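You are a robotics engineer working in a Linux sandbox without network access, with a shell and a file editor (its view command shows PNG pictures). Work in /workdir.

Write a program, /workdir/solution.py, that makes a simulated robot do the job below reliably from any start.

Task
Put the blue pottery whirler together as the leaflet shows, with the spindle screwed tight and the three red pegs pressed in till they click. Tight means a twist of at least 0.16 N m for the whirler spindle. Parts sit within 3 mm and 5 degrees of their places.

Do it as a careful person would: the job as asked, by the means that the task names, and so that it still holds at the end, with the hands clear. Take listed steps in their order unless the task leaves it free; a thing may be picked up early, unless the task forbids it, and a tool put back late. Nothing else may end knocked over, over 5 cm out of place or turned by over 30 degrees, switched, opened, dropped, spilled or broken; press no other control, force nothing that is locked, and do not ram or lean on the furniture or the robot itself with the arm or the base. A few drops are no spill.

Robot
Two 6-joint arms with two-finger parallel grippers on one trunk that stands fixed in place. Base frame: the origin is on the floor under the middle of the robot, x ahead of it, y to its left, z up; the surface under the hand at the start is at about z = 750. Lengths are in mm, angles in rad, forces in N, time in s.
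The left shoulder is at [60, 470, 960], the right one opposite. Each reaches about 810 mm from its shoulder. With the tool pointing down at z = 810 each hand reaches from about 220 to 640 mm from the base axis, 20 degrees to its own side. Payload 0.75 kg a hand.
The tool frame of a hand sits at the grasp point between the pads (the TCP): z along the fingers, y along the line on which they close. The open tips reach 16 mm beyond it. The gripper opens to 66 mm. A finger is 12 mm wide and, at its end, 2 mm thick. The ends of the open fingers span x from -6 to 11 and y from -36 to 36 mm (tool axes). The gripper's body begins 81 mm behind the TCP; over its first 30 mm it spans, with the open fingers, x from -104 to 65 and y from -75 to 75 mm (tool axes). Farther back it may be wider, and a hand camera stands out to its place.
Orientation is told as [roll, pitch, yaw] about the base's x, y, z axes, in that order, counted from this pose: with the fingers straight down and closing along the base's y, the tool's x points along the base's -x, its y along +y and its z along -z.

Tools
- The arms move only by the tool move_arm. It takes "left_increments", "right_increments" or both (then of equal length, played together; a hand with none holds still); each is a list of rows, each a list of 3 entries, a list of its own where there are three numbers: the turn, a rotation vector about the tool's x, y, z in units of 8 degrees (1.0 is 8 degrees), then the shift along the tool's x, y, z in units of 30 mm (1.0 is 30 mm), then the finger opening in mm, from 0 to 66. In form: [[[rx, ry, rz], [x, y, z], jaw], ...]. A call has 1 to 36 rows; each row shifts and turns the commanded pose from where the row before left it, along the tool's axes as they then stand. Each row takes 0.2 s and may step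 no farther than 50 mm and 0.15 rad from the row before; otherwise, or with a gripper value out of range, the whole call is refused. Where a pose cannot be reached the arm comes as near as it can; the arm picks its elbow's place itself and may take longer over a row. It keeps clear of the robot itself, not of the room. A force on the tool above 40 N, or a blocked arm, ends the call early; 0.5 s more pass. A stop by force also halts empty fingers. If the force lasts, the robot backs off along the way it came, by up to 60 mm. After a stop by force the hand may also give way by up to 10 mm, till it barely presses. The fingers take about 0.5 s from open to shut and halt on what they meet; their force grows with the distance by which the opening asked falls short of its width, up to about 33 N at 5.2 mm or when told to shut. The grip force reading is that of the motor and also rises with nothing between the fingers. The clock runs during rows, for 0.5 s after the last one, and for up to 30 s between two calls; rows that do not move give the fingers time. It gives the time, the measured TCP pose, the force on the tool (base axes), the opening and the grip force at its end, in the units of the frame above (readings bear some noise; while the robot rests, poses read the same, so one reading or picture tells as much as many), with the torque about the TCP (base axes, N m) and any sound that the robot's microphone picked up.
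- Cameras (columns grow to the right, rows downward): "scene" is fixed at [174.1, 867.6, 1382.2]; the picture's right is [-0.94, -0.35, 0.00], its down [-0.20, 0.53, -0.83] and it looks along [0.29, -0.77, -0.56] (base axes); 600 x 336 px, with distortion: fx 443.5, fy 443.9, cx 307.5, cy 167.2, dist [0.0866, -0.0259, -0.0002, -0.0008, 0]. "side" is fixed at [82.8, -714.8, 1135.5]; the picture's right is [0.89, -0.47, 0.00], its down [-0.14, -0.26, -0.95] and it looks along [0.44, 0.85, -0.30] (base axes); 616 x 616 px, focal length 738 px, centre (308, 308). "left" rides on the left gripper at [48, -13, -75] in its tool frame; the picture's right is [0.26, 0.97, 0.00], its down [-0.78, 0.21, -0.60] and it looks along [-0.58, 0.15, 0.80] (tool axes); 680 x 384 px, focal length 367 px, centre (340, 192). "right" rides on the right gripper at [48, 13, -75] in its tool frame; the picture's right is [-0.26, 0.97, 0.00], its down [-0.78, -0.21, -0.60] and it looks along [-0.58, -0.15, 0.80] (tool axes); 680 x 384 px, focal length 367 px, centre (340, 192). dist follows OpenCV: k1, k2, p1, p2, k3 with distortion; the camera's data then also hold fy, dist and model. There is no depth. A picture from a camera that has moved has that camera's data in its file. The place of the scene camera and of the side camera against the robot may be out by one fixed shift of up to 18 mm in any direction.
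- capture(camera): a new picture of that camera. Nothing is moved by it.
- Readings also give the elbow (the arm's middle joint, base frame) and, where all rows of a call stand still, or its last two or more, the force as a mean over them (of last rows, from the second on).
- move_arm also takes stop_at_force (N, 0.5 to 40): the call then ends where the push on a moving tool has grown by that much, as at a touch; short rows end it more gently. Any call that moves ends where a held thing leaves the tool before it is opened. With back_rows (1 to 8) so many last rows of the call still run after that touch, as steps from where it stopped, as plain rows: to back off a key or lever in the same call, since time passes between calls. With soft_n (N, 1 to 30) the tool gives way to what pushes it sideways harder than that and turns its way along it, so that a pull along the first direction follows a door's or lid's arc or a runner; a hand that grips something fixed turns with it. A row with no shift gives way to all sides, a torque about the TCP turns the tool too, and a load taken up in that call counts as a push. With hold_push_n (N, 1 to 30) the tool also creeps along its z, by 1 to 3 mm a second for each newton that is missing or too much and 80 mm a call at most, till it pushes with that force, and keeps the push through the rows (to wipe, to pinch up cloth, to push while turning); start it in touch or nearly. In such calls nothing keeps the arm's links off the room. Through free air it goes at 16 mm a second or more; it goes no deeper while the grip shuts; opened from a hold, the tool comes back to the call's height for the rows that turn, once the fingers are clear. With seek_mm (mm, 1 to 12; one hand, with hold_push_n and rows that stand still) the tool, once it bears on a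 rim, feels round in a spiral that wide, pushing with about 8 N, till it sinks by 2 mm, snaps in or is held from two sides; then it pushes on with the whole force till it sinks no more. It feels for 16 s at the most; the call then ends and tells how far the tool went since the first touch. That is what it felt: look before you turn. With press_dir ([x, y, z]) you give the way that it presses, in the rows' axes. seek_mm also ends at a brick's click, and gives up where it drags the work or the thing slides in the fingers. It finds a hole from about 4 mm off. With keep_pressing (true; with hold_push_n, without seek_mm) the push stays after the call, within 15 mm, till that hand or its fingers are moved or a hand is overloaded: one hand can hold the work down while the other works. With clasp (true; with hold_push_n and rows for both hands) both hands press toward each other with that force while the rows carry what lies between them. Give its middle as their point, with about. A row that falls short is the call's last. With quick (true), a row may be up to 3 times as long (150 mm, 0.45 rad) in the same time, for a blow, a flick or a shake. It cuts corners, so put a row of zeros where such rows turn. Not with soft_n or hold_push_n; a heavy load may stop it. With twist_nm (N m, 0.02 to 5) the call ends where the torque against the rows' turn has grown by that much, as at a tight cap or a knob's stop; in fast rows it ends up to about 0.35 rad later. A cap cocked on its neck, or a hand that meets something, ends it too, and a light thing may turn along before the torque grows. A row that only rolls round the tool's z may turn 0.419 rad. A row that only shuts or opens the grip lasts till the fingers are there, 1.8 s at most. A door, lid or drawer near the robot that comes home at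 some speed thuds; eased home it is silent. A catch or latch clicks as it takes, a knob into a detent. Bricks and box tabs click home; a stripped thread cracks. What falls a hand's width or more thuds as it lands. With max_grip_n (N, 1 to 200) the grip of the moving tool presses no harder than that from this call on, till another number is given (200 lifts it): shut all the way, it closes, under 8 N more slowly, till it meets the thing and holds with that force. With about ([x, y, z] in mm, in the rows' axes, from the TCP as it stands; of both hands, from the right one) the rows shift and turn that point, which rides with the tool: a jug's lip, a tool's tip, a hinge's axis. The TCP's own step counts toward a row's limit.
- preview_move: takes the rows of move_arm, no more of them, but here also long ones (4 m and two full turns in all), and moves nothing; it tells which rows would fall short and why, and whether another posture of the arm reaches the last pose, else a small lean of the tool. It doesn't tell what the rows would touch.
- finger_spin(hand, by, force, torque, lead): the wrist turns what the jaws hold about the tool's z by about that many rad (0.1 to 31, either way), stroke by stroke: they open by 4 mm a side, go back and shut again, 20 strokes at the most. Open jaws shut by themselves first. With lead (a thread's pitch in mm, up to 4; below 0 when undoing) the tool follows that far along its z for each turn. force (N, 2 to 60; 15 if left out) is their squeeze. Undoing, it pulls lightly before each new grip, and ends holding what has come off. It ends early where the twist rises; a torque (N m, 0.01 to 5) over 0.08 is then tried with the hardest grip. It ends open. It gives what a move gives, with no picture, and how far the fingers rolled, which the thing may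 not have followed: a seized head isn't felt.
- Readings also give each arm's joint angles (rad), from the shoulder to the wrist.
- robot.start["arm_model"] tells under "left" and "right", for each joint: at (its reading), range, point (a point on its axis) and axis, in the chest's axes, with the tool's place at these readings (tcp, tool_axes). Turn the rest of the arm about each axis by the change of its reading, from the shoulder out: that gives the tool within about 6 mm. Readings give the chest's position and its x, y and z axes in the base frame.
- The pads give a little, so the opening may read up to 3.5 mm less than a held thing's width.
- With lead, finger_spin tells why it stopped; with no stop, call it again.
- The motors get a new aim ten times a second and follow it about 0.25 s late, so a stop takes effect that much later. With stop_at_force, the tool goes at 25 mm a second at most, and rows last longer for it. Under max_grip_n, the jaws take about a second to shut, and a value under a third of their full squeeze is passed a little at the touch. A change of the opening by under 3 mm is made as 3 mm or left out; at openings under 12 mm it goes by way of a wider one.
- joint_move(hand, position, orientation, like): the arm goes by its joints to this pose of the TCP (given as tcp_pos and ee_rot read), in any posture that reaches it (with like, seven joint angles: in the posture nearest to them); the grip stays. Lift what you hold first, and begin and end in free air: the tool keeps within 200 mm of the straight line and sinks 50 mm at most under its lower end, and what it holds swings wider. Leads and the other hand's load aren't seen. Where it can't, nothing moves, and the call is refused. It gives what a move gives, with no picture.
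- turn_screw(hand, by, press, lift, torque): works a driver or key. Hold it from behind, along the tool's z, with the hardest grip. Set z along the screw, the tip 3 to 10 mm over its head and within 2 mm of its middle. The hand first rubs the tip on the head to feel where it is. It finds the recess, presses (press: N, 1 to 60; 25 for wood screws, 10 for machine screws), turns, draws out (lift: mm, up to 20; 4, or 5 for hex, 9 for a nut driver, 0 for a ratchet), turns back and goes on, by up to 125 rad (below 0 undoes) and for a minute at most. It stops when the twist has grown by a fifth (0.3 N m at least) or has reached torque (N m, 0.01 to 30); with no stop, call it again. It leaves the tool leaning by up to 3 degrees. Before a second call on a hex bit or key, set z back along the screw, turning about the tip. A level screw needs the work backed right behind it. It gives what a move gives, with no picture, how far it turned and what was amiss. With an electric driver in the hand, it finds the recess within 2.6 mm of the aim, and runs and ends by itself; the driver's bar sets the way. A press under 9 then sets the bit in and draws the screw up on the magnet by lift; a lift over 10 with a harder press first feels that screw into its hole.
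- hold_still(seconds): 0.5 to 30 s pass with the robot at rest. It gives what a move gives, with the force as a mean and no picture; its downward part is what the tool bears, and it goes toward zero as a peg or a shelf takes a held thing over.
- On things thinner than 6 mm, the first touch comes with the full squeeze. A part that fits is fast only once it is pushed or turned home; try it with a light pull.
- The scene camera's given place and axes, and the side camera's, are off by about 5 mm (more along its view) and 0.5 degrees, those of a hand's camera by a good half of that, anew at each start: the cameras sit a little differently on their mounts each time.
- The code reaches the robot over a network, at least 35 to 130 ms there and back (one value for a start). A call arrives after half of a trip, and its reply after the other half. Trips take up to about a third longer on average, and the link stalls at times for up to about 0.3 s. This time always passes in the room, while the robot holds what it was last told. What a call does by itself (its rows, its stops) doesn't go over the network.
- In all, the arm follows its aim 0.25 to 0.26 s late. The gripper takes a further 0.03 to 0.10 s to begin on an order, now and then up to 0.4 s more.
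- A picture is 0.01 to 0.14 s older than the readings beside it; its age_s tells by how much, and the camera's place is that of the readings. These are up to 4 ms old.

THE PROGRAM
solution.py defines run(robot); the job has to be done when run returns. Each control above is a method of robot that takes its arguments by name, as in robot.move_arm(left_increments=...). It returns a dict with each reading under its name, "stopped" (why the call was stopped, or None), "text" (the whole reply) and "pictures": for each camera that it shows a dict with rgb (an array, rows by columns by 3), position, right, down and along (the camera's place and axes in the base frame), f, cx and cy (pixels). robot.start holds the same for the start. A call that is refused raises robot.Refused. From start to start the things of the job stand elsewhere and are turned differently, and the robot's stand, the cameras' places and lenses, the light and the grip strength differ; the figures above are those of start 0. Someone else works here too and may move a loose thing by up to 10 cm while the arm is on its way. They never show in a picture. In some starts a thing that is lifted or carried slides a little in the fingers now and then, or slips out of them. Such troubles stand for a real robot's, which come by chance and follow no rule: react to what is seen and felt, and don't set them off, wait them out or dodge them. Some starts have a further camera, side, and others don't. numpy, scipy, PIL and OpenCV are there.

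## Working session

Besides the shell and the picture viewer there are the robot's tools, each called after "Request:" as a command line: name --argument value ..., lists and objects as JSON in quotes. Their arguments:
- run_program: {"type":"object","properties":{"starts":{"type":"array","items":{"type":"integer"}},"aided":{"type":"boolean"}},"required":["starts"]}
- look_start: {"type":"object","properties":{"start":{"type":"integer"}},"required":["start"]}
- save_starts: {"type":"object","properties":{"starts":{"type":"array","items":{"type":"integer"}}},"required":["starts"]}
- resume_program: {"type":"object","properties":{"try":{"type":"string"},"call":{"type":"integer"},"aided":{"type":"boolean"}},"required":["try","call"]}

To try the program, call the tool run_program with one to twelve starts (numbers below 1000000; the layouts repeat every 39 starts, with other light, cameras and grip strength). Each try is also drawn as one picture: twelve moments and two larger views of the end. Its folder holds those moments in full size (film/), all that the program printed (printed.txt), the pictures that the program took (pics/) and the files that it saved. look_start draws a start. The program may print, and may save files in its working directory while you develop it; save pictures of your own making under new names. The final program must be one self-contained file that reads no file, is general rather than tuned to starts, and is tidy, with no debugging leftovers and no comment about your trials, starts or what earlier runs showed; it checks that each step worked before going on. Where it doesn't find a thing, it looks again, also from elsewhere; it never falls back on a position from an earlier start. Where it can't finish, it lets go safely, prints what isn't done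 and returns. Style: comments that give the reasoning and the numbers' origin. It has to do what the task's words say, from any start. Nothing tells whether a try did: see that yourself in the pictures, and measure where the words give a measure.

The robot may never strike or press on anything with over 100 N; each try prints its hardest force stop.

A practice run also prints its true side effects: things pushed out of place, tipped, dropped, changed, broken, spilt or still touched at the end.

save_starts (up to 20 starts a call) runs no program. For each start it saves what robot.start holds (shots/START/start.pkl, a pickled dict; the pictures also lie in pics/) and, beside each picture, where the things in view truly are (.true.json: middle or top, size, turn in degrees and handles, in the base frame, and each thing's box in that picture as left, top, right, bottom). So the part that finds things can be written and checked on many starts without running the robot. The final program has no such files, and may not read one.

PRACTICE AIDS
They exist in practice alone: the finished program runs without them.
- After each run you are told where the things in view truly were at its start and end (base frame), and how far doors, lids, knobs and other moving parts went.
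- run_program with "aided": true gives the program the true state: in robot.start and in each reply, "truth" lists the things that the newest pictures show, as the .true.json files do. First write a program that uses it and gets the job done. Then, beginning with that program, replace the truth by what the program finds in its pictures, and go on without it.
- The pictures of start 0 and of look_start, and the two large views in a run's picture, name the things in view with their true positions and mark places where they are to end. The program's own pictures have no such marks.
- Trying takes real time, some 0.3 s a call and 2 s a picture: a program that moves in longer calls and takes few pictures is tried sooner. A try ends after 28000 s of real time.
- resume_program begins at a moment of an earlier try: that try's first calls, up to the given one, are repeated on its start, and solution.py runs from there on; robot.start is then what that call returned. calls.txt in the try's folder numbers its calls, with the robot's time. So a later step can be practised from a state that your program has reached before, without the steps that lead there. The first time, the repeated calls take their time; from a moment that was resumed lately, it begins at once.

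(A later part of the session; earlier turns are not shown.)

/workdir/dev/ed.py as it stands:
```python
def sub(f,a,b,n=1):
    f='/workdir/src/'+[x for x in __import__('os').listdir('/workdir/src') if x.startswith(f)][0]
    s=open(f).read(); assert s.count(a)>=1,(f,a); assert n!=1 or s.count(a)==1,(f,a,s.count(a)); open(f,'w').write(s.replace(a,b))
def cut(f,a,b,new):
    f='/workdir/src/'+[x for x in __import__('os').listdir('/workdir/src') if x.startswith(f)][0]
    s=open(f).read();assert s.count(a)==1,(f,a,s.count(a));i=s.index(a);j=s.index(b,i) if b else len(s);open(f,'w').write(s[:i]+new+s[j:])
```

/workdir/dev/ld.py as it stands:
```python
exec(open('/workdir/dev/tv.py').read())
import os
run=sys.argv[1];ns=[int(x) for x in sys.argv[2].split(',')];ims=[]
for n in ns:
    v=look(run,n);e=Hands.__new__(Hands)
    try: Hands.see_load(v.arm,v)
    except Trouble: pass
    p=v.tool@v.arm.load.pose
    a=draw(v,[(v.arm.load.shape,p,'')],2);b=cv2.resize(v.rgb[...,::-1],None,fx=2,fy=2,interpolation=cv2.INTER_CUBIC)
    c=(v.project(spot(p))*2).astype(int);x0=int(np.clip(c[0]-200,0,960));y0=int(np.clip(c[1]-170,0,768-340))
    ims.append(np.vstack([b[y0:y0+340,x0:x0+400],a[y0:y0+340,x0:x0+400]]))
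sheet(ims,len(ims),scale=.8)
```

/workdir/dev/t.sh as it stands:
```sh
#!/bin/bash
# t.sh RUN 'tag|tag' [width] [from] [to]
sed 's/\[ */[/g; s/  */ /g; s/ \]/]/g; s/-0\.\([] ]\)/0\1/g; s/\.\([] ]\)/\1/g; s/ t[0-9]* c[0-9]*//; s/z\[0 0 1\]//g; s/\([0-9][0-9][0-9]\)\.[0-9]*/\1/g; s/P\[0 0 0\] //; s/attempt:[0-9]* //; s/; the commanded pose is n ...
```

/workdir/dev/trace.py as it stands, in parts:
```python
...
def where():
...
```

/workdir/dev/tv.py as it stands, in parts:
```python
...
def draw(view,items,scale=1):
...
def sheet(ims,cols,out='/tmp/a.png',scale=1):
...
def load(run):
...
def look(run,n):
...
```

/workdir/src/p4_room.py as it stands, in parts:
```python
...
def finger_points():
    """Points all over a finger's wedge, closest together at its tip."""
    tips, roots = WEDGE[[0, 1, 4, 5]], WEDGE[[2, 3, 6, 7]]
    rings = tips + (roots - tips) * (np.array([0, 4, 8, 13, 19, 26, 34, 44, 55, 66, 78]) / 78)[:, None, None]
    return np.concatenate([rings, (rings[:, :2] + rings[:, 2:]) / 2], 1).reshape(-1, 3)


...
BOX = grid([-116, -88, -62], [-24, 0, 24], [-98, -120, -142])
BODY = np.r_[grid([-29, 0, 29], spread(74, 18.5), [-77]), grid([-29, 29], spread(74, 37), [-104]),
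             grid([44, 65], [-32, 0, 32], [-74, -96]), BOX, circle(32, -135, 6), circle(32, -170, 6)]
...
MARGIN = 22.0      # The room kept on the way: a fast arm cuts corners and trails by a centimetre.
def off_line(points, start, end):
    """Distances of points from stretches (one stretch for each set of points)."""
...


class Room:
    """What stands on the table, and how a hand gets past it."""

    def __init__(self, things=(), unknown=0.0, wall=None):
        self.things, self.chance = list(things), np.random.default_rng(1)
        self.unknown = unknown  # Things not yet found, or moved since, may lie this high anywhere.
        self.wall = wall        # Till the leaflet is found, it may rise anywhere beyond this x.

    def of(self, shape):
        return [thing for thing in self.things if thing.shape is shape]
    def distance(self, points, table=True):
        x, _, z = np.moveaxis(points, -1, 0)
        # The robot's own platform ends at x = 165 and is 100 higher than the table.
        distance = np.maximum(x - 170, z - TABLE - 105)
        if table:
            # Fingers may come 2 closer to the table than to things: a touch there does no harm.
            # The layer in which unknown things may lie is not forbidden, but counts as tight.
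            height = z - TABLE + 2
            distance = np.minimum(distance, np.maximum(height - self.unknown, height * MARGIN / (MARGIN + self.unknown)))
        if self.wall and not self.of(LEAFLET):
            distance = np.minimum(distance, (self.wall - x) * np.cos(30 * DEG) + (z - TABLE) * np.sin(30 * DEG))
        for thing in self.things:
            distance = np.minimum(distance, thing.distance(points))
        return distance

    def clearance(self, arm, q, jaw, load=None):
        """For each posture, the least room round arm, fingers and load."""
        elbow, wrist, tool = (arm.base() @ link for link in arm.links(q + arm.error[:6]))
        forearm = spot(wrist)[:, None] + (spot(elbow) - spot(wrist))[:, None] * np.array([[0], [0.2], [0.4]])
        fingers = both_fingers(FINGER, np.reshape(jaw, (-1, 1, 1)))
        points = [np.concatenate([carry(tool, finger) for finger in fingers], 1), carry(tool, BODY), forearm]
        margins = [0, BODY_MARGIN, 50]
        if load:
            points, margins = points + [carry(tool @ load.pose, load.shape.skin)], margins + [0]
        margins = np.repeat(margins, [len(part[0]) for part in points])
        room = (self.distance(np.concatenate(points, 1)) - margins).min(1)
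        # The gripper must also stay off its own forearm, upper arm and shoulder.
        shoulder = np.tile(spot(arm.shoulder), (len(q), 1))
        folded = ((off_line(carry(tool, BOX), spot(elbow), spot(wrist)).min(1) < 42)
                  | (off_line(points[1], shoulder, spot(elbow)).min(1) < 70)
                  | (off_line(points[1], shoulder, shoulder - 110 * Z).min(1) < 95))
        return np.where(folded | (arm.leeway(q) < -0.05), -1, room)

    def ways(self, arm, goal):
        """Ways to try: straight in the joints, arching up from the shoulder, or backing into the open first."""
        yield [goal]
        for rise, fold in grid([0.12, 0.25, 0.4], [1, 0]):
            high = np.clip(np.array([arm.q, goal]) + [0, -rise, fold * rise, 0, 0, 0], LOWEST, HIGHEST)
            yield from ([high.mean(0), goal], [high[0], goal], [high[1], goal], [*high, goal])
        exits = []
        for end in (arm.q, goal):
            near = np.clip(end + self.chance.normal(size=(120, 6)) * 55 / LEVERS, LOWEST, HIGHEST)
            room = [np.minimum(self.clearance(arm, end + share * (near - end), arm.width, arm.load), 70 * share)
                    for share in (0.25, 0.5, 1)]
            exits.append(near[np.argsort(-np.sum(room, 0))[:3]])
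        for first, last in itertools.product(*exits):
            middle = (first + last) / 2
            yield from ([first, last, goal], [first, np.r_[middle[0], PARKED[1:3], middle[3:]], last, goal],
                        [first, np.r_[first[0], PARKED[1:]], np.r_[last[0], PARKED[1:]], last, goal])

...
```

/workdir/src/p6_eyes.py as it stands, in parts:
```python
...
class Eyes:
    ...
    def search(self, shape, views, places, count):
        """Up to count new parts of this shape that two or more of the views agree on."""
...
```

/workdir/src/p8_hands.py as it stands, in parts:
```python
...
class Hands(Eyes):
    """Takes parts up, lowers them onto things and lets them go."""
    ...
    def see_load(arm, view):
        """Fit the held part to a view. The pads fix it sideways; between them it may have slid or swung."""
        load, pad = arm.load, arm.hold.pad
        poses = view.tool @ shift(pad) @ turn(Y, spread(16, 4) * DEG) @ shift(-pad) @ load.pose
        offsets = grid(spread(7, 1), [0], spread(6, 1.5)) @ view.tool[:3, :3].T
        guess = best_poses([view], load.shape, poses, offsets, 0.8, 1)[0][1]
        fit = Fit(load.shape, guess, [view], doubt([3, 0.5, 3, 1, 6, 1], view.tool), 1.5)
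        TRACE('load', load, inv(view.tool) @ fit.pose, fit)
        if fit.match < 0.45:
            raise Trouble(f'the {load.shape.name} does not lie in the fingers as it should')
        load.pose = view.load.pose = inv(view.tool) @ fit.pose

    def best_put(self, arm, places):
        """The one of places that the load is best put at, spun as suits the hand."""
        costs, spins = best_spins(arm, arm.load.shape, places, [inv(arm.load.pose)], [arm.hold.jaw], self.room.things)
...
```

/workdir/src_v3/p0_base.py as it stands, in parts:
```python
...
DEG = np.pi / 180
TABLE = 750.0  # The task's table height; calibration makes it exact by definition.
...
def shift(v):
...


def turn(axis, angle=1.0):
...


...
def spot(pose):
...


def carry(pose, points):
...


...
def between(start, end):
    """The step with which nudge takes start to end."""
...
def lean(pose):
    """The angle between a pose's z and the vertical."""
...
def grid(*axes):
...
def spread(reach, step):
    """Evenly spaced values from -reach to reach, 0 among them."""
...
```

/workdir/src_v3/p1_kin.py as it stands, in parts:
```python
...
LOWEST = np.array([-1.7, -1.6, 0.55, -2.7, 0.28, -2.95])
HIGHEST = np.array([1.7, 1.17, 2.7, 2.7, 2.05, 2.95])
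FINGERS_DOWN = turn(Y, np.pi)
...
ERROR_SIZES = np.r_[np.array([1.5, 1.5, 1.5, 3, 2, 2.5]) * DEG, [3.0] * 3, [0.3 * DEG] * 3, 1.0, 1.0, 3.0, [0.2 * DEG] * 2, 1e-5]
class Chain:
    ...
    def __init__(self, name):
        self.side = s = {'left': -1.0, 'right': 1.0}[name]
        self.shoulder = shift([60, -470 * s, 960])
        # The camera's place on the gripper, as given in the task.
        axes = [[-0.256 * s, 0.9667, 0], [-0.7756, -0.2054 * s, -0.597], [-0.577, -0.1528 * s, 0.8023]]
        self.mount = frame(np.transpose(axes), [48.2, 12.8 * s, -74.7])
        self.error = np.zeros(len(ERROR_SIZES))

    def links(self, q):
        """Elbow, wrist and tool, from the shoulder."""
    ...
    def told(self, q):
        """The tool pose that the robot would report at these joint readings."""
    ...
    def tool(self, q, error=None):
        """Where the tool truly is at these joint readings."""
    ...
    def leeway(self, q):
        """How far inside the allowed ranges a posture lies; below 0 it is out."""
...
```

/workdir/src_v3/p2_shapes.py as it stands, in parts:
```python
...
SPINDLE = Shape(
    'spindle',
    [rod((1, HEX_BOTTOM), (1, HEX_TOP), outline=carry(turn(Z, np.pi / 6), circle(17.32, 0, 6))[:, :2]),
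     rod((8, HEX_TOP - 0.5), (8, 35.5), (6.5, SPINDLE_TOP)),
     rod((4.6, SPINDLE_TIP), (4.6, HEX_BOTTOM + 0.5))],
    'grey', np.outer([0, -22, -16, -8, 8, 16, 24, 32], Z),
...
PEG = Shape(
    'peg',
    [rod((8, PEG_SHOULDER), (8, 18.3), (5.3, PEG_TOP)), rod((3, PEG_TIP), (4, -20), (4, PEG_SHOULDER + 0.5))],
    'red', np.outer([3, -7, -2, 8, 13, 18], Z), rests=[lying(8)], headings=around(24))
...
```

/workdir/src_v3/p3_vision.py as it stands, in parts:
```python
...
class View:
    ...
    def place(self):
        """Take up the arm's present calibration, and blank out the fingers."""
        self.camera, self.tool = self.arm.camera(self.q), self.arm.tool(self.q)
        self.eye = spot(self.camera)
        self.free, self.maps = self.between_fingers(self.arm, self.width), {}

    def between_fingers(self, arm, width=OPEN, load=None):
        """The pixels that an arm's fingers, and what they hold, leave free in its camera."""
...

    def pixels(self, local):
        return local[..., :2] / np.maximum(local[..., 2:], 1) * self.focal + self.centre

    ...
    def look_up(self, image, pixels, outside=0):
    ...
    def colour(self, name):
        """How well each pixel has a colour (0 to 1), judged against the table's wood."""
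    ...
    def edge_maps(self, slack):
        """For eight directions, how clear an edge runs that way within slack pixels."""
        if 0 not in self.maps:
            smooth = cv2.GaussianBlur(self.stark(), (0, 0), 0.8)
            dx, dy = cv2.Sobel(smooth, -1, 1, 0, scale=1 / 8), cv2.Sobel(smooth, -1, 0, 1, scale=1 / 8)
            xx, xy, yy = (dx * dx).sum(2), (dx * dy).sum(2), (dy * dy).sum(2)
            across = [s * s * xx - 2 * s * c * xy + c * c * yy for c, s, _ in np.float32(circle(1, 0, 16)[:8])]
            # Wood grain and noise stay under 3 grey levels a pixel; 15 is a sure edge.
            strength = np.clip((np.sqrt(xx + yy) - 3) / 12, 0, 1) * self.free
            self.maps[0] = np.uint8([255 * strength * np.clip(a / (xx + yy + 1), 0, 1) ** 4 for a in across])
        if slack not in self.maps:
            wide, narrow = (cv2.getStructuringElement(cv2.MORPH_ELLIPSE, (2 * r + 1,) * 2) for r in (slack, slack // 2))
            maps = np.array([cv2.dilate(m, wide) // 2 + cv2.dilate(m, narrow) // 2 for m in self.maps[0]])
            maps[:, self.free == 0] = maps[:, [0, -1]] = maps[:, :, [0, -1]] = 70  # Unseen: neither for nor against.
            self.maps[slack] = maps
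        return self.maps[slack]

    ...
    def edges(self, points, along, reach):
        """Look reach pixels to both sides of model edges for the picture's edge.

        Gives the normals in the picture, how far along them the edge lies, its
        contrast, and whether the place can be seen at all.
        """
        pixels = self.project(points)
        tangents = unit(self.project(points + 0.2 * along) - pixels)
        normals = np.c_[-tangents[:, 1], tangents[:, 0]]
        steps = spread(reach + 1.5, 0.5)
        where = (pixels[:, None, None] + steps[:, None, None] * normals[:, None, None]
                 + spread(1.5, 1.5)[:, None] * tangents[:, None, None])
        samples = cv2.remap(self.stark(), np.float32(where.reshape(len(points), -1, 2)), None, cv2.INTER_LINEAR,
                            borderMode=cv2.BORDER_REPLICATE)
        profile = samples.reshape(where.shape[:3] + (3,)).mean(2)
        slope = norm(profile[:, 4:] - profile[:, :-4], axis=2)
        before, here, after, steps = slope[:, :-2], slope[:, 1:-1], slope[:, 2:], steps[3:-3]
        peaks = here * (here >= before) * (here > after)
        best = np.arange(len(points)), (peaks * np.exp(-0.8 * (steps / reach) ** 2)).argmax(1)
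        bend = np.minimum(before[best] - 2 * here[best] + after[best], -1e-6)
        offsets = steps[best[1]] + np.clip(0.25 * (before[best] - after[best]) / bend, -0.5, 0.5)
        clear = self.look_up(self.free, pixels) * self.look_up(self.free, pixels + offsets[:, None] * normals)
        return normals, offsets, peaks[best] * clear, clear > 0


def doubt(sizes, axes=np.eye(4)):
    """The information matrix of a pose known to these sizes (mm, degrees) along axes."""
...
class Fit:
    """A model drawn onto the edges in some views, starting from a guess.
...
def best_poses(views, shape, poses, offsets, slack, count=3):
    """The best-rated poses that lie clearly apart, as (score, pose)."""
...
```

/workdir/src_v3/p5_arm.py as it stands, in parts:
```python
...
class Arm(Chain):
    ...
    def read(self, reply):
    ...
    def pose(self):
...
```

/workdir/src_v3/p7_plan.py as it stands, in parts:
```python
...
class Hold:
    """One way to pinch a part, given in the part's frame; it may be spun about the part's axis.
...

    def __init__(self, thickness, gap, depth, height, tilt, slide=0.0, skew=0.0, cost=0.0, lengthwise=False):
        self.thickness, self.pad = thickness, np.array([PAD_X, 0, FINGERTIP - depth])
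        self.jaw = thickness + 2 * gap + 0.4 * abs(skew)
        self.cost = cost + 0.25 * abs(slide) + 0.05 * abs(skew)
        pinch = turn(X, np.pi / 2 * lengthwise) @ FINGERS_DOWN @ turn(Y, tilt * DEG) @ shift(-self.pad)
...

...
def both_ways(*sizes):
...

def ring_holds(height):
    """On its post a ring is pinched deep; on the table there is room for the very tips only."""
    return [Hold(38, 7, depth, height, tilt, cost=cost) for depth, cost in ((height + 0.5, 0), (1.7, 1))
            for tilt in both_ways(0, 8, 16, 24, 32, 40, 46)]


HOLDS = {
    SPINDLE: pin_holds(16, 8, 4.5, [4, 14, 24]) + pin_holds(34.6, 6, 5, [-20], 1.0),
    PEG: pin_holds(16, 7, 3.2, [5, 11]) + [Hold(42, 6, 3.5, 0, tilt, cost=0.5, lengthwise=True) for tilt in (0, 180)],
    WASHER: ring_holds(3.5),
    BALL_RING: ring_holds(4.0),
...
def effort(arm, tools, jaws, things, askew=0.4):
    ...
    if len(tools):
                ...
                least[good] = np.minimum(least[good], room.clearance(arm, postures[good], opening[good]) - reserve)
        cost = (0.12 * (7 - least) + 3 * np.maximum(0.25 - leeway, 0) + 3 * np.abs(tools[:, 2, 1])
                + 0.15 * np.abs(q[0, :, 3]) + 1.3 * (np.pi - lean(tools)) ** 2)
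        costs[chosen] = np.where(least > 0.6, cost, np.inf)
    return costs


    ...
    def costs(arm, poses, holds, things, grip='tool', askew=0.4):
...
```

```bash
cd /workdir && cp -r src src_v3b && cat > /tmp/ed1.py <<'EOF'
exec(open('/workdir/dev/ed.py').read())
sub('p1',"HIGHEST = np.array([1.7, 1.17,","HIGHEST = np.array([1.7, 1.2,")
sub('p1',"""        self.error = np.zeros(len(ERROR_SIZES))
""","""        self.error = np.zeros(len(ERROR_SIZES))
        self.shunned = []  # Tool poses that have led to trouble.
""")
# clearance
sub('p4',"[0, 4, 8, 13, 19, 26, 34, 44, 55, 66, 78]","[0, 3, 6, 9, 12.5, 16, 20, 24, 29, 35, 42, 50, 58, 68, 78]")
cut('p4',"        x, _, z = np.moveaxis(points, -1, 0)\n","        if self.wall and","""        x, _, z = np.moveaxis(points, -1, 0)
        distance = off_platform(points) - 5
        if table:
            # Fingers may come closer to the table than to things: a touch there does no harm.
            # The layer in which unknown things may lie is not forbidden, but counts as tight.
            height = z - TABLE + 2 + np.clip(z - TABLE + 2, 0, 4)
            distance = np.minimum(distance, np.maximum(height - self.unknown, height * MARGIN / (MARGIN + self.unknown)))
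""")
sub('p4',"""class Room:
""","""def off_platform(points):
    \"\"\"The robot's own platform ends at x = 165 and is 100 higher than the table.\"\"\"
    return np.maximum(points[..., 0] - 165, points[..., 2] - TABLE - 100)


class Room:
""")
cut('p4',"        # The gripper must also stay off its own forearm","    def ways","""        # The gripper must also stay off its own forearm, upper arm and shoulder, and
        # the robot will not bring it within 22 of the platform, by its own reckoning.
        shoulder = np.tile(spot(arm.shoulder), (len(q), 1))
        barred = ((off_line(carry(tool, BOX), spot(elbow), spot(wrist)).min(1) < 42)
                  | (off_line(points[1], shoulder, spot(elbow)).min(1) < 70)
                  | (off_line(points[1], shoulder, shoulder - 110 * Z).min(1) < 95)
                  | (off_platform(carry(arm.told(q), BODY)).min(1) < 22))
        return np.where(barred | (arm.leeway(q) < -0.05), -1, room)

""")
# holds
sub('p7',"cost=0.0, lengthwise=False):","cost=0.0, lengthwise=0):")
sub('p7',"[Hold(42, 6, 3.5, 0, tilt, cost=0.5, lengthwise=True) for tilt in (0, 180)]","[Hold(42, 6, 3.5, 0, 0, cost=0.5, lengthwise=way) for way in (-1, 1)]")
cut('p7',"def ring_holds(height):","HOLDS = {\n",'''def ring_holds(height):
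    """On its post a ring is pinched deep; on the table there is room for the very tips only.

    The camera looks 37 degrees off the tool's axis, and places a ring best from straight above.
    """
    return [Hold(38, 7, depth, height, tilt, cost=cost + 0.8 * np.sin((tilt + 37) * DEG) ** 2)
            for depth, cost in ((height + 0.5, 0), (1.7, 1)) for tilt in both_ways(0, 8, 16, 24, 32, 40, 46)]


''')
cut('p7',"        cost = (0.12 * (7 - least)","        costs[chosen] = np.where","""        # Hand and things are placed to about 2 mm each, so less than 4 of room is a gamble.
        cost = (0.12 * (7 - least) + 0.45 * np.maximum(4 - least, 0) + 3 * np.maximum(0.25 - leeway, 0)
                + 3 * np.abs(tools[:, 2, 1]) + 0.15 * np.abs(q[0, :, 3]) + 1.3 * (np.pi - lean(tools)) ** 2)
        for shunned in arm.shunned:
            cost += 1.5 * np.exp(-((between(shunned, tools) / np.repeat([10, 0.3], 3)) ** 2).sum(1))
""")
EOF
python3 /tmp/ed1.py && cat dev/plan1.py | head -40
```

```text
# offline planning over the layouts, from truth
exec(open('/workdir/dev/tv.py').read())
TRACE=lambda *a:0
def world(i):
    e=Hands.__new__(Hands);e.room=Room(unknown=0);e.chance=np.random.default_rng(0)
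    e.left,e.right=e.arms=Fake('left'),Fake('right')
    for a in e.arms: a.q=PARKED.copy();a.load=None;a.jaw=66
    T=truth(f'start{i}');seen=set()
    ft=[t for t in T if 'foot' in t['name']][0]['centre']
    for t in T:
        n=t['name'].split()[-1];c=np.array(t['centre']);yaw=t['yaw']*DEG
        if (n,tuple(c)) in seen: continue
        seen.add((n,tuple(c)))
        if n=='foot': e.foot=th=Thing(FOOT,shift([*c[:2],750]))
        elif n=='head': th=Thing(HEAD,shift([*c[:2],750])@turn(Z,yaw))
        elif n=='board': th=Thing(BOARD,shift([*c[:2],750])@turn(Z,yaw+np.pi/2))
        elif n in('washer','ring'): th=Thing(WASHER if n=='washer' else BALL_RING,shift([*c[:2],776]))
        elif n in('peg','spindle'): th=Thing(PEG if n=='peg' else SPINDLE,shift(c)@turn(Z,yaw+(np.pi if n=='peg' else -np.pi/2))@turn(Y,t['tilt']*DEG))
        elif n=='leaflet': th=Thing(LEAFLET,shift([c[0]-92,c[1],750])@turn(Z,yaw+np.pi/2)@LEANING)
        e.room.things.append(th)
    if not e.room.of(LEAFLET): e.room.things.append(Thing(LEAFLET,shift([ft[0]+195,ft[1],750])@LEANING))
    return e
```

```bash
cd /workdir && dev/t.sh 022_start47 'load|group|hover|dip|inserted|lower|press|in boss|trouble|released|whirler' 170 510 572; echo;  dev/t.sh 022_start47 'load|group|hover|dip|inserted|spindle|trouble|released|gripped' 190 70 112
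```

```text
#518 whirler <head [464 116 829] > [head [464 116 828] z[-0.01 0 1] m0.72 v0.59 t0.97]
#518 load <peg [-0.26 0 14.56] z[0.72 0 -0.69]> P[-1.18 0.25 15.91]z[0.73 0 -0.68] [peg [382 128 950] z[0.2 0.18 0.96] m0.82 v0.50 t0.96]
#521 hover 10 [0.67 -1.46 -0.44 -0.27 0.15 -0.28]
#522 load <peg [-1.18 0.25 15.91] z[0.73 0 -0.68]> P[-4.09 0.72 17.51]z[0.85 0 -0.53] [peg [516 136 897] z[0.14 0.12 0.98] m0.67 v0.65 t0.96]
#522 group [-0.55 -0.29 -0.4 0.12 0.06 0.22] 0.72 0.13
#532 hover 3 [0.02 -0.13 0.65 -0.34 0.35 0.16]
#533 dip [0.03 -0.16 11.84] [-0.4 -0.1 1.7] 14.20 left
#534 dip [0.26 -0.38 11.05] [1.7 -2 2.4] 14.20 left
#535 dip [0.17 -0.28 10.85] [-1.2 1.9 1.9] 14.20 left
#536 dip [0.16 -0.27 10.56] [-1.1 0 1.9] 14.20 left
#537 dip [0.16 -0.27 9.76] [-0.2 0.3 2.2] 14.20 left
#538 dip [0.2 -0.29 9.57] [0.1 1.9 1.4] 14.20 left
#539 dip [0.16 -0.17 9.47] [0.4 0.3 3] 14.20 left
#540 dip [-0.07 0.18 5.43] [-3.5 6.1 1.6] 14.20 left
#540 inserted 10.80 5.37
#541 lower [-1.15 -2.45 3.26] [-3.4 1.3 -1.1] 14.20 left
#542 press 6 [-1.02 -1.77 1.3 -0.47 0.41 0.13] [-4 5.9 4.1] 14.20 0
#543 press 9 [-0.74 -0.38 -1.62 -0.16 0.11 -0.18] [5.5 -9.4 8.1] 14.20 0
#544 press 12 [-0.62 -0.81 -2.53 -0.23 0.05 0.48] [-6.3 8.2 10.6] 14.20 0
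#545 press 15 [-0.85 -0.49 -2.43 -0.4 0.06 0.11] [2.9 -4.5 10.5] 14.20 0
#546 press 18 [-0.19 -1.09 -3.04 -0.16 0.27 0.08] [-6.4 7 17.5] 14.20 0
#547 press 21 [-0.03 -1.06 -3.45 -0.44 0.32 -0.21] [4.3 -7.4 18.7] 14.20 0
#548 press 24 [-0.24 -0.58 -3.84 -0.5 0.19 0.05] [-1.3 6.6 23.4] 14.20 0
#549 press 27 [-0.23 -0.58 -4.23 -0.6 0.11 0.09] [8.1 -9.5 28.4] 14.20 0
#550 press 30 [-0.24 -0.58 -4.44 -0.32 0.42 -0.08] [-4.4 8.8 28.6] 14.20 0
#552 released [-0.52 0.78 -0.48]
#556 whirler <head [464 116 828] > [head [463 117 828] z[-0.01 0 1] m0.72 v0.91 t0.83]
#556 in boss [0.37 0.1 3.26] [peg [515 139 882] z[-0.02 -0.01 1] m0.75 v1.00 t0.96]
#564 press 6 [-0.63 3.9 -6.93 0.81 0.65 0.4] [-5.5 4.8 1.1] 0.00 0
#565 press 9 [-2.61 4.04 -15.82 0.69 0.95 0.46] [7.2 -4 1.8] 0.00 0
#570 whirler <head [463 117 828] > [head [463 117 828]  m0.71 v0.95 t0.85]
#570 in boss [0.21 -0.06 8.27] [peg [515 139 886] z[0.01 0 1] m0.44 v1.00 t0.04]
#570 trouble the peg is not where it was press_in:2062

#78 gripped 14.80 [-0.08 -1.78 0.67] [2.5 1.8 -0.4]
#82 load <spindle [-0.61 0 12.36] z[0.87 0 -0.5]> P[-2.56 -0.2 11.51]z[0.88 0.01 -0.48] [spindle [548 -9.18 827] z[0.08 0.21 0.97] m0.71 v0.49 t0.36]
#87 hover 10 [1.37 -0.56 0.92 -0.1 0.13 -0.45]
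#88 load <spindle [-2.56 -0.2 11.51] z[0.88 0.01 -0.48]> P[-3.11 -0.79 15.66]z[0.81 0.02 -0.58] [spindle [466 119 834] z[-0.1 -0.08 0.99] m0.56 v0.49 t0.97]
#88 group [0.55 -0.1 0.33 0 -0.03 0] 0.82 0.17
#98 hover 3 [0.54 -0.45 0.25 0.24 0.68 0.54]
#99 dip [-1.19 0.88 1.03] [-0.2 0.4 1.4] 14.80 right
#100 dip [-1.52 1.22 0.21] [1.3 3.7 1.9] 14.80 right
#101 dip [-1.5 1.34 0.25] [0.8 0 3.1] 14.80 right
#102 dip [-1.5 1.44 0.25] [0 -0.3 4.5] 14.80 right
#103 dip [-1.51 1.44 0.24] [-1.5 -3.4 4.2] 14.80 right
#103 inserted 2.00 1.76
#104 released [0.98 0.21 1.63]
#109 spindle [spindle [467 117 817] z[0 -0.01 1] m0.17 v1.00 t0.62]
#109 trouble the spindle is not where it was mount_spindle:1997 screw_in:1937 see_spindle:1924
```

```bash
cd /workdir && cat > /tmp/ed2.py <<'EOF'
exec(open('/workdir/dev/ed.py').read())
sub('p3',"""        self.free, self.maps = self.between_fingers(self.arm, self.width), {}
""","""        self.free, self.maps = self.between_fingers(self.arm, self.width), {}
        self.heeded = np.ones_like(self.free)  # Where edges count.
""")
sub('p3',"""    def pixels(self, local):
""","""    def only(self, colour):
        \"\"\"This view without the edges that lie away from a colour.\"\"\"
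        view = copy.copy(self)
        view.heeded, view.maps = cv2.dilate(np.uint8(self.colour(colour) > 0.5), np.ones((5, 5))), {}
        return view

    def pixels(self, local):
""")
sub('p3',"/ 12, 0, 1) * self.free\n","/ 12, 0, 1) * self.free * self.heeded\n")
sub('p3',"""        peaks = here * (here >= before) * (here > after)
""","""        peaks = here * (here >= before) * (here > after) * self.look_up(self.heeded, where[:, 3:-3, 1])
""")
cut('p8',"        load, pad = arm.load, arm.hold.pad\n","        TRACE('load'","""        load, pad = arm.load, arm.hold.pad
        swings = view.tool @ shift(pad) @ turn(Y, spread(20, 4) * DEG) @ shift(-pad) @ load.pose
        rolls = turn(Z, spread(30, 10) * DEG if load.shape is SPINDLE else [0.0])
        offsets = grid(spread(7, 1), [0], spread(6, 1.5)) @ view.tool[:3, :3].T
        # Seen end on, a peg is easily mixed up with the bosses behind it.
        views = [view.only('red') if load.shape is PEG else view]
        guesses = best_poses(views, load.shape, (swings[:, None] @ rolls).reshape(-1, 4, 4), offsets, 0.8, 2)
        fits = [Fit(load.shape, guess, views, doubt([3, 0.5, 3, 1, 6, 1], view.tool), 1.5)
                for guess in [view.tool @ load.pose] + [guess for _, guess in guesses]]
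        # Of fits that are about as good, the one that asks for the least change is the likeliest.
        fit = max(fits, key=lambda fit: fit.match - norm(between(view.tool @ load.pose, fit.pose) / np.repeat([100, 2], 3)))
""")
EOF
python3 /tmp/ed2.py && cat > dev/ld2.py <<'EOF'
# ld2.py shape : redo all load fits of past runs, compare with trace
exec(open('/workdir/dev/tv.py').read())
import re
name=sys.argv[1];got=[]
def TRACE(*a): got.append(a)
for run in sys.argv[2:]:
    for l in open(f'/workdir/runs/{run}/trace.txt'):
        if f' load <{name}' not in l: continue
        n=int(l.split()[0][1:]);v=look(run,n);old=v.arm.load.pose.copy()
        try: Hands.see_load(v.arm,v)
        except Trouble: pass
        _,_,p,f=got[-1]
        m=re.search(r'P\[(.*?)\]z\[(.*?)\].* m([\d.]+)',l);po,zo=(np.array(x.split(),float) for x in m.groups()[:2])
        ang=lambda z:np.arctan2(z[0],-z[2])/DEG
        print(run[4:],n,'prev',spot(old)[::2].round(1),f'{ang(old[:3,2]):.0f}','| old',po[::2].round(1),f'{ang(zo):.0f} m{m.group(3)} | new',spot(p)[::2].round(1),f'{ang(p[:3,2]):.0f} m{f.match:.2f} v{f.visible:.2f}')
EOF
OMP_NUM_THREADS=1 python3 dev/ld2.py peg 021_start7 021_start13 021_start24 022_start71 022_start48 022_start47 | sed 's/  */ /g; s/\[ /[/g'; OMP_NUM_THREADS=1 python3 dev/ld2.py spindle 021_start7 021_start13 021_start24 022_start71 022_start48 022_start47 022_start40 | sed 's/  */ /g; s/\[ /[/g'
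```

```text
start7 349 prev [-2.3 14.6] 60 | old [-2.7 13.9] 59 m0.70 | new [-3. 14.4] 60 m0.72 v0.66
start7 353 prev [-2.7 13.9] 59 | old [-2.4 13.4] 59 m0.74 | new [-2.4 13.4] 59 m0.74 v0.66
start7 404 prev [-0.5 15.9] 42 | old [-0.9 15.8] 42 m0.89 | new [-0.9 15.8] 42 m0.89 v0.50
start7 407 prev [-0.9 15.8] 42 | old [-0.8 15.4] 42 m0.89 | new [-0.8 15.4] 42 m0.89 v0.50
start7 445 prev [-1.3 15.9] 46 | old [-1.3 15.5] 46 m0.89 | new [-1.3 15.5] 46 m0.89 v0.50
start7 448 prev [-1.3 15.5] 46 | old [-1.3 15.5] 47 m0.89 | new [-1.2 15.3] 47 m0.89 v0.50
start13 363 prev [-0.6 15.1] 66 | old [-0.5 15.2] 66 m0.75 | new [-0.6 15.3] 67 m0.61 v0.57
start13 366 prev [-0.5 15.2] 66 | old [-0.7 15.4] 66 m0.80 | new [-0.7 15.3] 66 m0.66 v0.57
start13 398 prev [-0.2 16.3] 46 | old [-5.2 21.2] 46 m0.88 | new [-4. 19.] 44 m0.88 v0.44
start13 405 prev [-5.2 21.2] 46 | old [-5.5 21.8] 47 m0.83 | new [-5.2 21.1] 46 m0.84 v0.44
start13 428 prev [-1.8 15.1] 50 | old [-1.5 15.6] 50 m0.82 | new [-1.5 15.6] 50 m0.82 v0.46
start13 432 prev [-1.5 15.6] 50 | old [-1.6 15.7] 50 m0.73 | new [-0.8 14.2] 49 m0.85 v0.46
start24 404 prev [0.2 16.3] 42 | old [-0.8 14.5] 43 m0.89 | new [-0.8 14.5] 43 m0.89 v0.50
start24 409 prev [-0.8 14.5] 43 | old [-0.8 14.6] 43 m0.89 | new [-0.8 14.6] 43 m0.89 v0.48
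start24 446 prev [6.5 15.2] -60 | old [13.5 21.2] -42 m0.26 | new [9.6 16.7] -80 m0.38 v0.82
start24 476 prev [7.5 16. ] -60 | old [8.6 15.8] -62 m0.90 | new [8.3 16.1] -60 m0.60 v0.82
start24 479 prev [8.5 15.8] -62 | old [10.4 17.4] -62 m0.91 | new [10.1 17.7] -60 m0.58 v0.86
start24 516 prev [-1.1 16.1] 46 | old [-2.5 17.4] 47 m0.89 | new [-1.6 15.8] 46 m0.89 v0.48
start24 520 prev [-2.5 17.3] 47 | old [-2.5 17.4] 47 m0.89 | new [-2. 16.6] 47 m0.89 v0.48
start71 575 prev [7.4 15.8] -60 | old [8.2 15.4] -61 m0.95 | new [7.9 15.7] -59 m0.61 v0.83
start71 580 prev [8.2 15.4] -61 | old [8.5 15.2] -61 m0.90 | new [8.2 15.5] -59 m0.61 v0.83
start71 614 prev [-2.2 18.1] 46 | old [-4.3 18.7] 47 m0.89 | new [-3.6 17.4] 46 m0.88 v0.46
start71 617 prev [-4.3 18.7] 47 | old [-5. 19.8] 47 m0.89 | new [-4.3 18.6] 46 m0.89 v0.48
start71 661 prev [1.9 15.9] 46 | old [-6.7 21.6] 47 m0.89 | new [-6.7 21.6] 47 m0.89 v0.48
start71 664 prev [-6.7 21.6] 47 | old [-6.7 21.8] 47 m0.89 | new [-6.8 21.9] 48 m0.89 v0.48
start48 380 prev [7.3 26.8] -55 | old [8.6 25.8] -61 m0.95 | new [8.4 26. ] -59 m0.61 v0.83
start48 385 prev [8.6 25.8] -61 | old [8.4 26. ] -60 m0.94 | new [8.4 26.2] -60 m0.62 v0.85
start48 434 prev [-0.6 16.7] 46 | old [-3.8 21.5] 45 m0.89 | new [-2.4 18.9] 43 m0.89 v0.48
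start48 438 prev [-3.8 21.5] 45 | old [0.2 25.9] 26 m0.92 | new [-3.6 21.1] 45 m0.89 v0.50
start47 429 prev [-1.3 14.6] 66 | old [-1.7 12.6] 64 m0.62 | new [-1.8 12.8] 64 m0.58 v0.65
start47 432 prev [-1.7 12.6] 64 | old [-3.1 14.6] 66 m0.70 | new [-1.6 12.4] 64 m0.60 v0.65
start47 478 prev [-6. 19.4] 50 | old [-6.6 18.6] 51 m0.88 | new [-6.6 18.6] 51 m0.88 v0.46
start47 482 prev [-6.6 18.6] 51 | old [-6.7 18.6] 51 m0.88 | new [-6.7 18.6] 51 m0.88 v0.46
start47 518 prev [-0.3 14.6] 46 | old [-1.2 15.9] 47 m0.82 | new [-0.2 14.1] 45 m0.85 v0.46
start47 522 prev [-1.2 15.9] 47 | old [-4.1 17.5] 58 m0.67 | new [-0.9 15.3] 46 m0.89 v0.48
start7 91 prev [-1. 13.7] 55 | old [-0.5 12.9] 54 m0.86 | new [-0.6 13. ] 54 m0.88 v0.46
start7 94 prev [-0.5 12.9] 54 | old [-0.5 12.9] 53 m0.84 | new [-0.5 12.9] 53 m0.84 v0.45
start13 101 prev [6.1 12.4] -66 | old [6.2 11.9] -66 m0.82 | new [6.2 11.9] -66 m0.82 v0.56
start13 105 prev [6.2 11.9] -66 | old [6.1 12. ] -66 m0.82 | new [6.1 12.1] -65 m0.82 v0.56
start24 103 prev [-0.9 13.8] 55 | old [-0.7 13.5] 55 m0.77 | new [-0.7 13.5] 55 m0.77 v0.48
start24 106 prev [-0.7 13.5] 55 | old [-0.8 13.4] 55 m0.87 | new [-0.9 13.5] 55 m0.89 v0.48
start71 104 prev [-0.6 14.2] 50 | old [-0.6 13.9] 51 m0.80 | new [-0.6 13.9] 51 m0.80 v0.45
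start71 107 prev [-0.6 13.9] 51 | old [-0.1 15.2] 48 m0.56 | new [-0.9 14.6] 50 m0.50 v0.42
start48 103 prev [-0.6 14.2] 55 | old [-1. 14.] 55 m0.95 | new [-1. 14.1] 55 m0.95 v0.51
start48 106 prev [-1. 14.] 55 | old [-0.9 13.8] 55 m0.73 | new [-0.9 13.8] 55 m0.73 v0.51
start47 82 prev [-0.6 12.4] 60 | old [-2.6 11.5] 61 m0.71 | new [-2.4 11.7] 61 m0.92 v0.52
start47 88 prev [-2.6 11.5] 62 | old [-3.1 15.7] 54 m0.56 | new [-4.3 13.8] 58 m0.58 v0.45
start47 130 prev [5.5 12.7] -66 | old [5.4 11.6] -66 m0.78 | new [5.3 11.6] -66 m0.78 v0.66
start47 134 prev [5.4 11.6] -66 | old [5.4 11.5] -65 m0.83 | new [5.4 11.5] -65 m0.83 v0.66
start40 102 prev [4.9 14.5] -42 | old [4.6 13.7] -42 m0.71 | new [4.6 13.7] -42 m0.71 v0.84
start40 105 prev [4.6 13.7] -42 | old [4.8 13.5] -41 m0.68 | new [4.8 13.5] -41 m0.68 v0.85
```

```bash
cd /workdir && OMP_NUM_THREADS=1 python3 dev/ld.py 022_start71 575,614,107 && cp /tmp/a.png /tmp/b.png && OMP_NUM_THREADS=1 python3 dev/ld.py 022_start47 82,88,522 && python3 -c "
import cv2,numpy as np
cv2.imwrite('/tmp/a.png',np.hstack([cv2.imread('/tmp/b.png'),cv2.imread('/tmp/a.png')]))"
```

```text
(no output)
```

View /tmp/a.png

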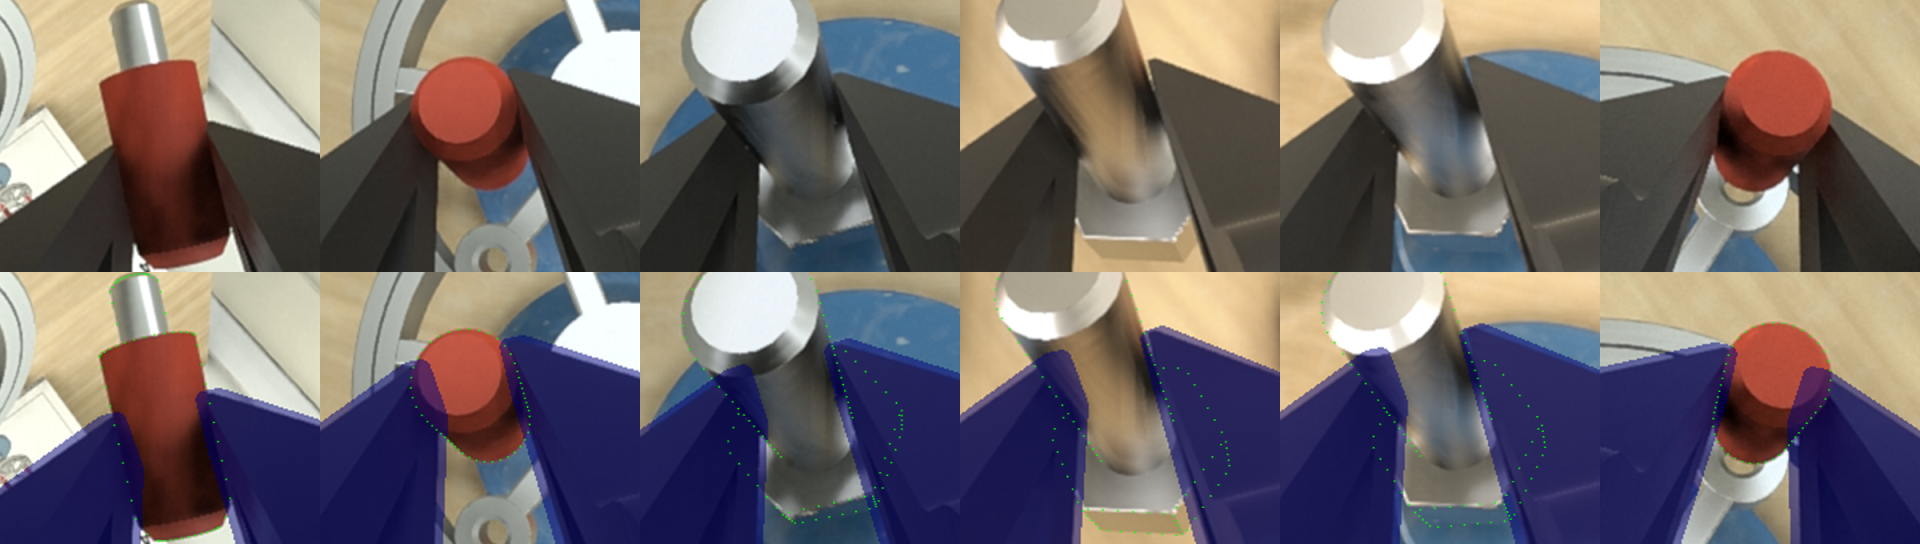

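```bash
cd /workdir && cat > /tmp/ed2.py <<'EOF'
exec(open('/workdir/dev/ed.py').read())
cut('p8',"        # Seen end on, a peg is easily","        TRACE('load'","""        # Seen end on, a peg is easily mixed up with the bosses behind it, so its red edges count twice.
        views = [view, view.only('red')] if load.shape is PEG else [view]
        fits = [Fit(load.shape, guess, views, doubt([3, 0.5, 3, 1, 6, 1], view.tool), 1.5)
                for _, guess in best_poses(views, load.shape, (swings[:, None] @ rolls).reshape(-1, 4, 4), offsets, 0.8)]
        # Mostly it sits as before, so a fit that asks for a change has to be the better by that much.
        before = view.tool @ load.pose
        fits.append(Fit(load.shape, before, views, doubt([0.02] * 6), 1.5))
        fit = max(fits, key=lambda fit: fit.match - norm(between(before, fit.pose) / np.repeat([100, 2], 3)))
""")
EOF
python3 /tmp/ed2.py && python3 - <<'EOF'
s=open('/workdir/dev/ld2.py').read()
s=s.replace("        if f' load <{name}' not in l: continue\n","        if ' gripped ' in l: p=None\n        if f' load <{name}' not in l: continue\n")
s=s.replace("v=look(run,n);old=","v=look(run,n)\n        if p is not None: v.arm.load.pose=p\n        old=")
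s=s.replace("""'prev',spot(old)[::2].round(1),f'{ang(old[:3,2]):.0f}','| old'""","'old'")
open('/workdir/dev/ld2.py','w').write(s)
EOF
(OMP_NUM_THREADS=1 python3 dev/ld2.py peg 021_start7 021_start13 021_start24 022_start71 022_start48 022_start47 > /tmp/o1 & OMP_NUM_THREADS=1 python3 dev/ld2.py spindle 021_start7 021_start13 021_start24 022_start71 022_start48 022_start47 022_start40 > /tmp/o2; wait); cat /tmp/o1 /tmp/o2 | sed 's/  */ /g; s/\[ /[/g; s/start//; s/ v0.*//' | paste - - 
```

```text
7 349 old [-2.7 13.9] 59 m0.70 | new [-3. 14.4] 60 m0.74	7 353 old [-2.4 13.4] 59 m0.74 | new [-3. 14.4] 60 m0.72
7 404 old [-0.9 15.8] 42 m0.89 | new [-0.9 15.8] 42 m0.94	7 407 old [-0.8 15.4] 42 m0.89 | new [-0.9 15.8] 42 m0.94
7 445 old [-1.3 15.5] 46 m0.89 | new [-1.1 15.3] 46 m0.94	7 448 old [-1.3 15.5] 47 m0.89 | new [-1.1 15.3] 46 m0.94
13 363 old [-0.5 15.2] 66 m0.75 | new [-0.6 15.1] 66 m0.70	13 366 old [-0.7 15.4] 66 m0.80 | new [-0.7 15.3] 66 m0.76
13 398 old [-5.2 21.2] 46 m0.88 | new [-4.7 20.1] 45 m0.94	13 405 old [-5.5 21.8] 47 m0.83 | new [-4.7 20.1] 45 m0.94
13 428 old [-1.5 15.6] 50 m0.82 | new [-2. 16.5] 51 m0.77	13 432 old [-1.6 15.7] 50 m0.73 | new [-1.5 15.5] 50 m0.80
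24 404 old [-0.8 14.5] 43 m0.89 | new [-0.8 14.5] 43 m0.94	24 409 old [-0.8 14.6] 43 m0.89 | new [-0.8 14.5] 43 m0.94
24 446 old [13.5 21.2] -42 m0.26 | new [9.6 16.9] -80 m0.39	24 476 old [8.6 15.8] -62 m0.90 | new [8.4 15.9] -61 m0.77
24 479 old [10.4 17.4] -62 m0.91 | new [10.3 17.4] -62 m0.71	24 516 old [-2.5 17.4] 47 m0.89 | new [-1.4 15.5] 45 m0.94
24 520 old [-2.5 17.4] 47 m0.89 | new [-1.4 15.5] 45 m0.94	71 575 old [8.2 15.4] -61 m0.95 | new [8. 15.7] -59 m0.73
71 580 old [8.5 15.2] -61 m0.90 | new [8.5 15.3] -61 m0.76	71 614 old [-4.3 18.7] 47 m0.89 | new [-3.7 17.6] 46 m0.94
71 617 old [-5. 19.8] 47 m0.89 | new [-3.7 17.6] 46 m0.94	71 661 old [-6.7 21.6] 47 m0.89 | new [-6.9 22.1] 48 m0.94
71 664 old [-6.7 21.8] 47 m0.89 | new [-6.9 22.1] 48 m0.94	48 380 old [8.6 25.8] -61 m0.95 | new [8.3 26. ] -58 m0.79
48 385 old [8.4 26. ] -60 m0.94 | new [8.4 26.1] -60 m0.80	48 434 old [-3.8 21.5] 45 m0.89 | new [-2.4 19. ] 44 m0.94
48 438 old [0.2 25.9] 26 m0.92 | new [-2.4 19. ] 44 m0.94	47 429 old [-1.7 12.6] 64 m0.62 | new [-0.5 10.6] 61 m0.71
47 432 old [-3.1 14.6] 66 m0.70 | new [-0.5 10.6] 61 m0.65	47 478 old [-6.6 18.6] 51 m0.88 | new [-6.7 18.6] 51 m0.94
47 482 old [-6.7 18.6] 51 m0.88 | new [-6.7 18.6] 51 m0.94	47 518 old [-1.2 15.9] 47 m0.82 | new [-0.9 15.4] 47 m0.90
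47 522 old [-4.1 17.5] 58 m0.67 | new [-0.9 15.4] 47 m0.94	7 91 old [-0.5 12.9] 54 m0.86 | new [-0.6 13. ] 54 m0.88
7 94 old [-0.5 12.9] 53 m0.84 | new [-0.6 13. ] 54 m0.84	13 101 old [6.2 11.9] -66 m0.82 | new [6.2 11.9] -66 m0.82
13 105 old [6.1 12. ] -66 m0.82 | new [6.1 12.1] -65 m0.82	24 103 old [-0.7 13.5] 55 m0.77 | new [-0.7 13.5] 55 m0.77
24 106 old [-0.8 13.4] 55 m0.87 | new [-0.9 13.5] 55 m0.89	71 104 old [-0.6 13.9] 51 m0.80 | new [-0.6 13.9] 51 m0.80
71 107 old [-0.1 15.2] 48 m0.56 | new [-0.6 13.9] 51 m0.49	48 103 old [-1. 14.] 55 m0.95 | new [-1. 14.1] 55 m0.95
48 106 old [-0.9 13.8] 55 m0.73 | new [-0.9 13.8] 55 m0.73	47 82 old [-2.6 11.5] 61 m0.71 | new [-2.4 11.7] 61 m0.92
47 88 old [-3.1 15.7] 54 m0.56 | new [-3.3 15.2] 55 m0.55	47 130 old [5.4 11.6] -66 m0.78 | new [5.4 11.6] -66 m0.78
47 134 old [5.4 11.5] -65 m0.83 | new [5.3 11.6] -66 m0.84	40 102 old [4.6 13.7] -42 m0.71 | new [4.6 13.7] -42 m0.71
40 105 old [4.8 13.5] -41 m0.68 | new [4.8 13.5] -41 m0.68	
```

```bash
cd /workdir && cat > /tmp/c.py <<'EOF'
exec(open('/workdir/dev/tv.py').read())
got=[]
def TRACE(*a): got.append(a)
v=look('022_start47',82);Hands.see_load(v.arm,v);p=v.arm.load.pose
ims=[]
for n in (82,88):
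    v=look('022_start47',n);a=draw(v,[(SPINDLE,v.tool@p,'')],3);b=cv2.resize(v.rgb[...,::-1],None,fx=3,fy=3,interpolation=cv2.INTER_CUBIC)
    f=Fit(SPINDLE,v.tool@p,[v],doubt([.02]*6),1.5);print(f.match,f.visible)
    ims+=[b[80:760,700:1150],a[80:760,700:1150]]
sheet(ims,4,scale=.8)
EOF
OMP_NUM_THREADS=1 python3 /tmp/c.py
```

```text
0.9152542372881356 0.5233644859813084
0.06896551724137931 0.514018691588785
```

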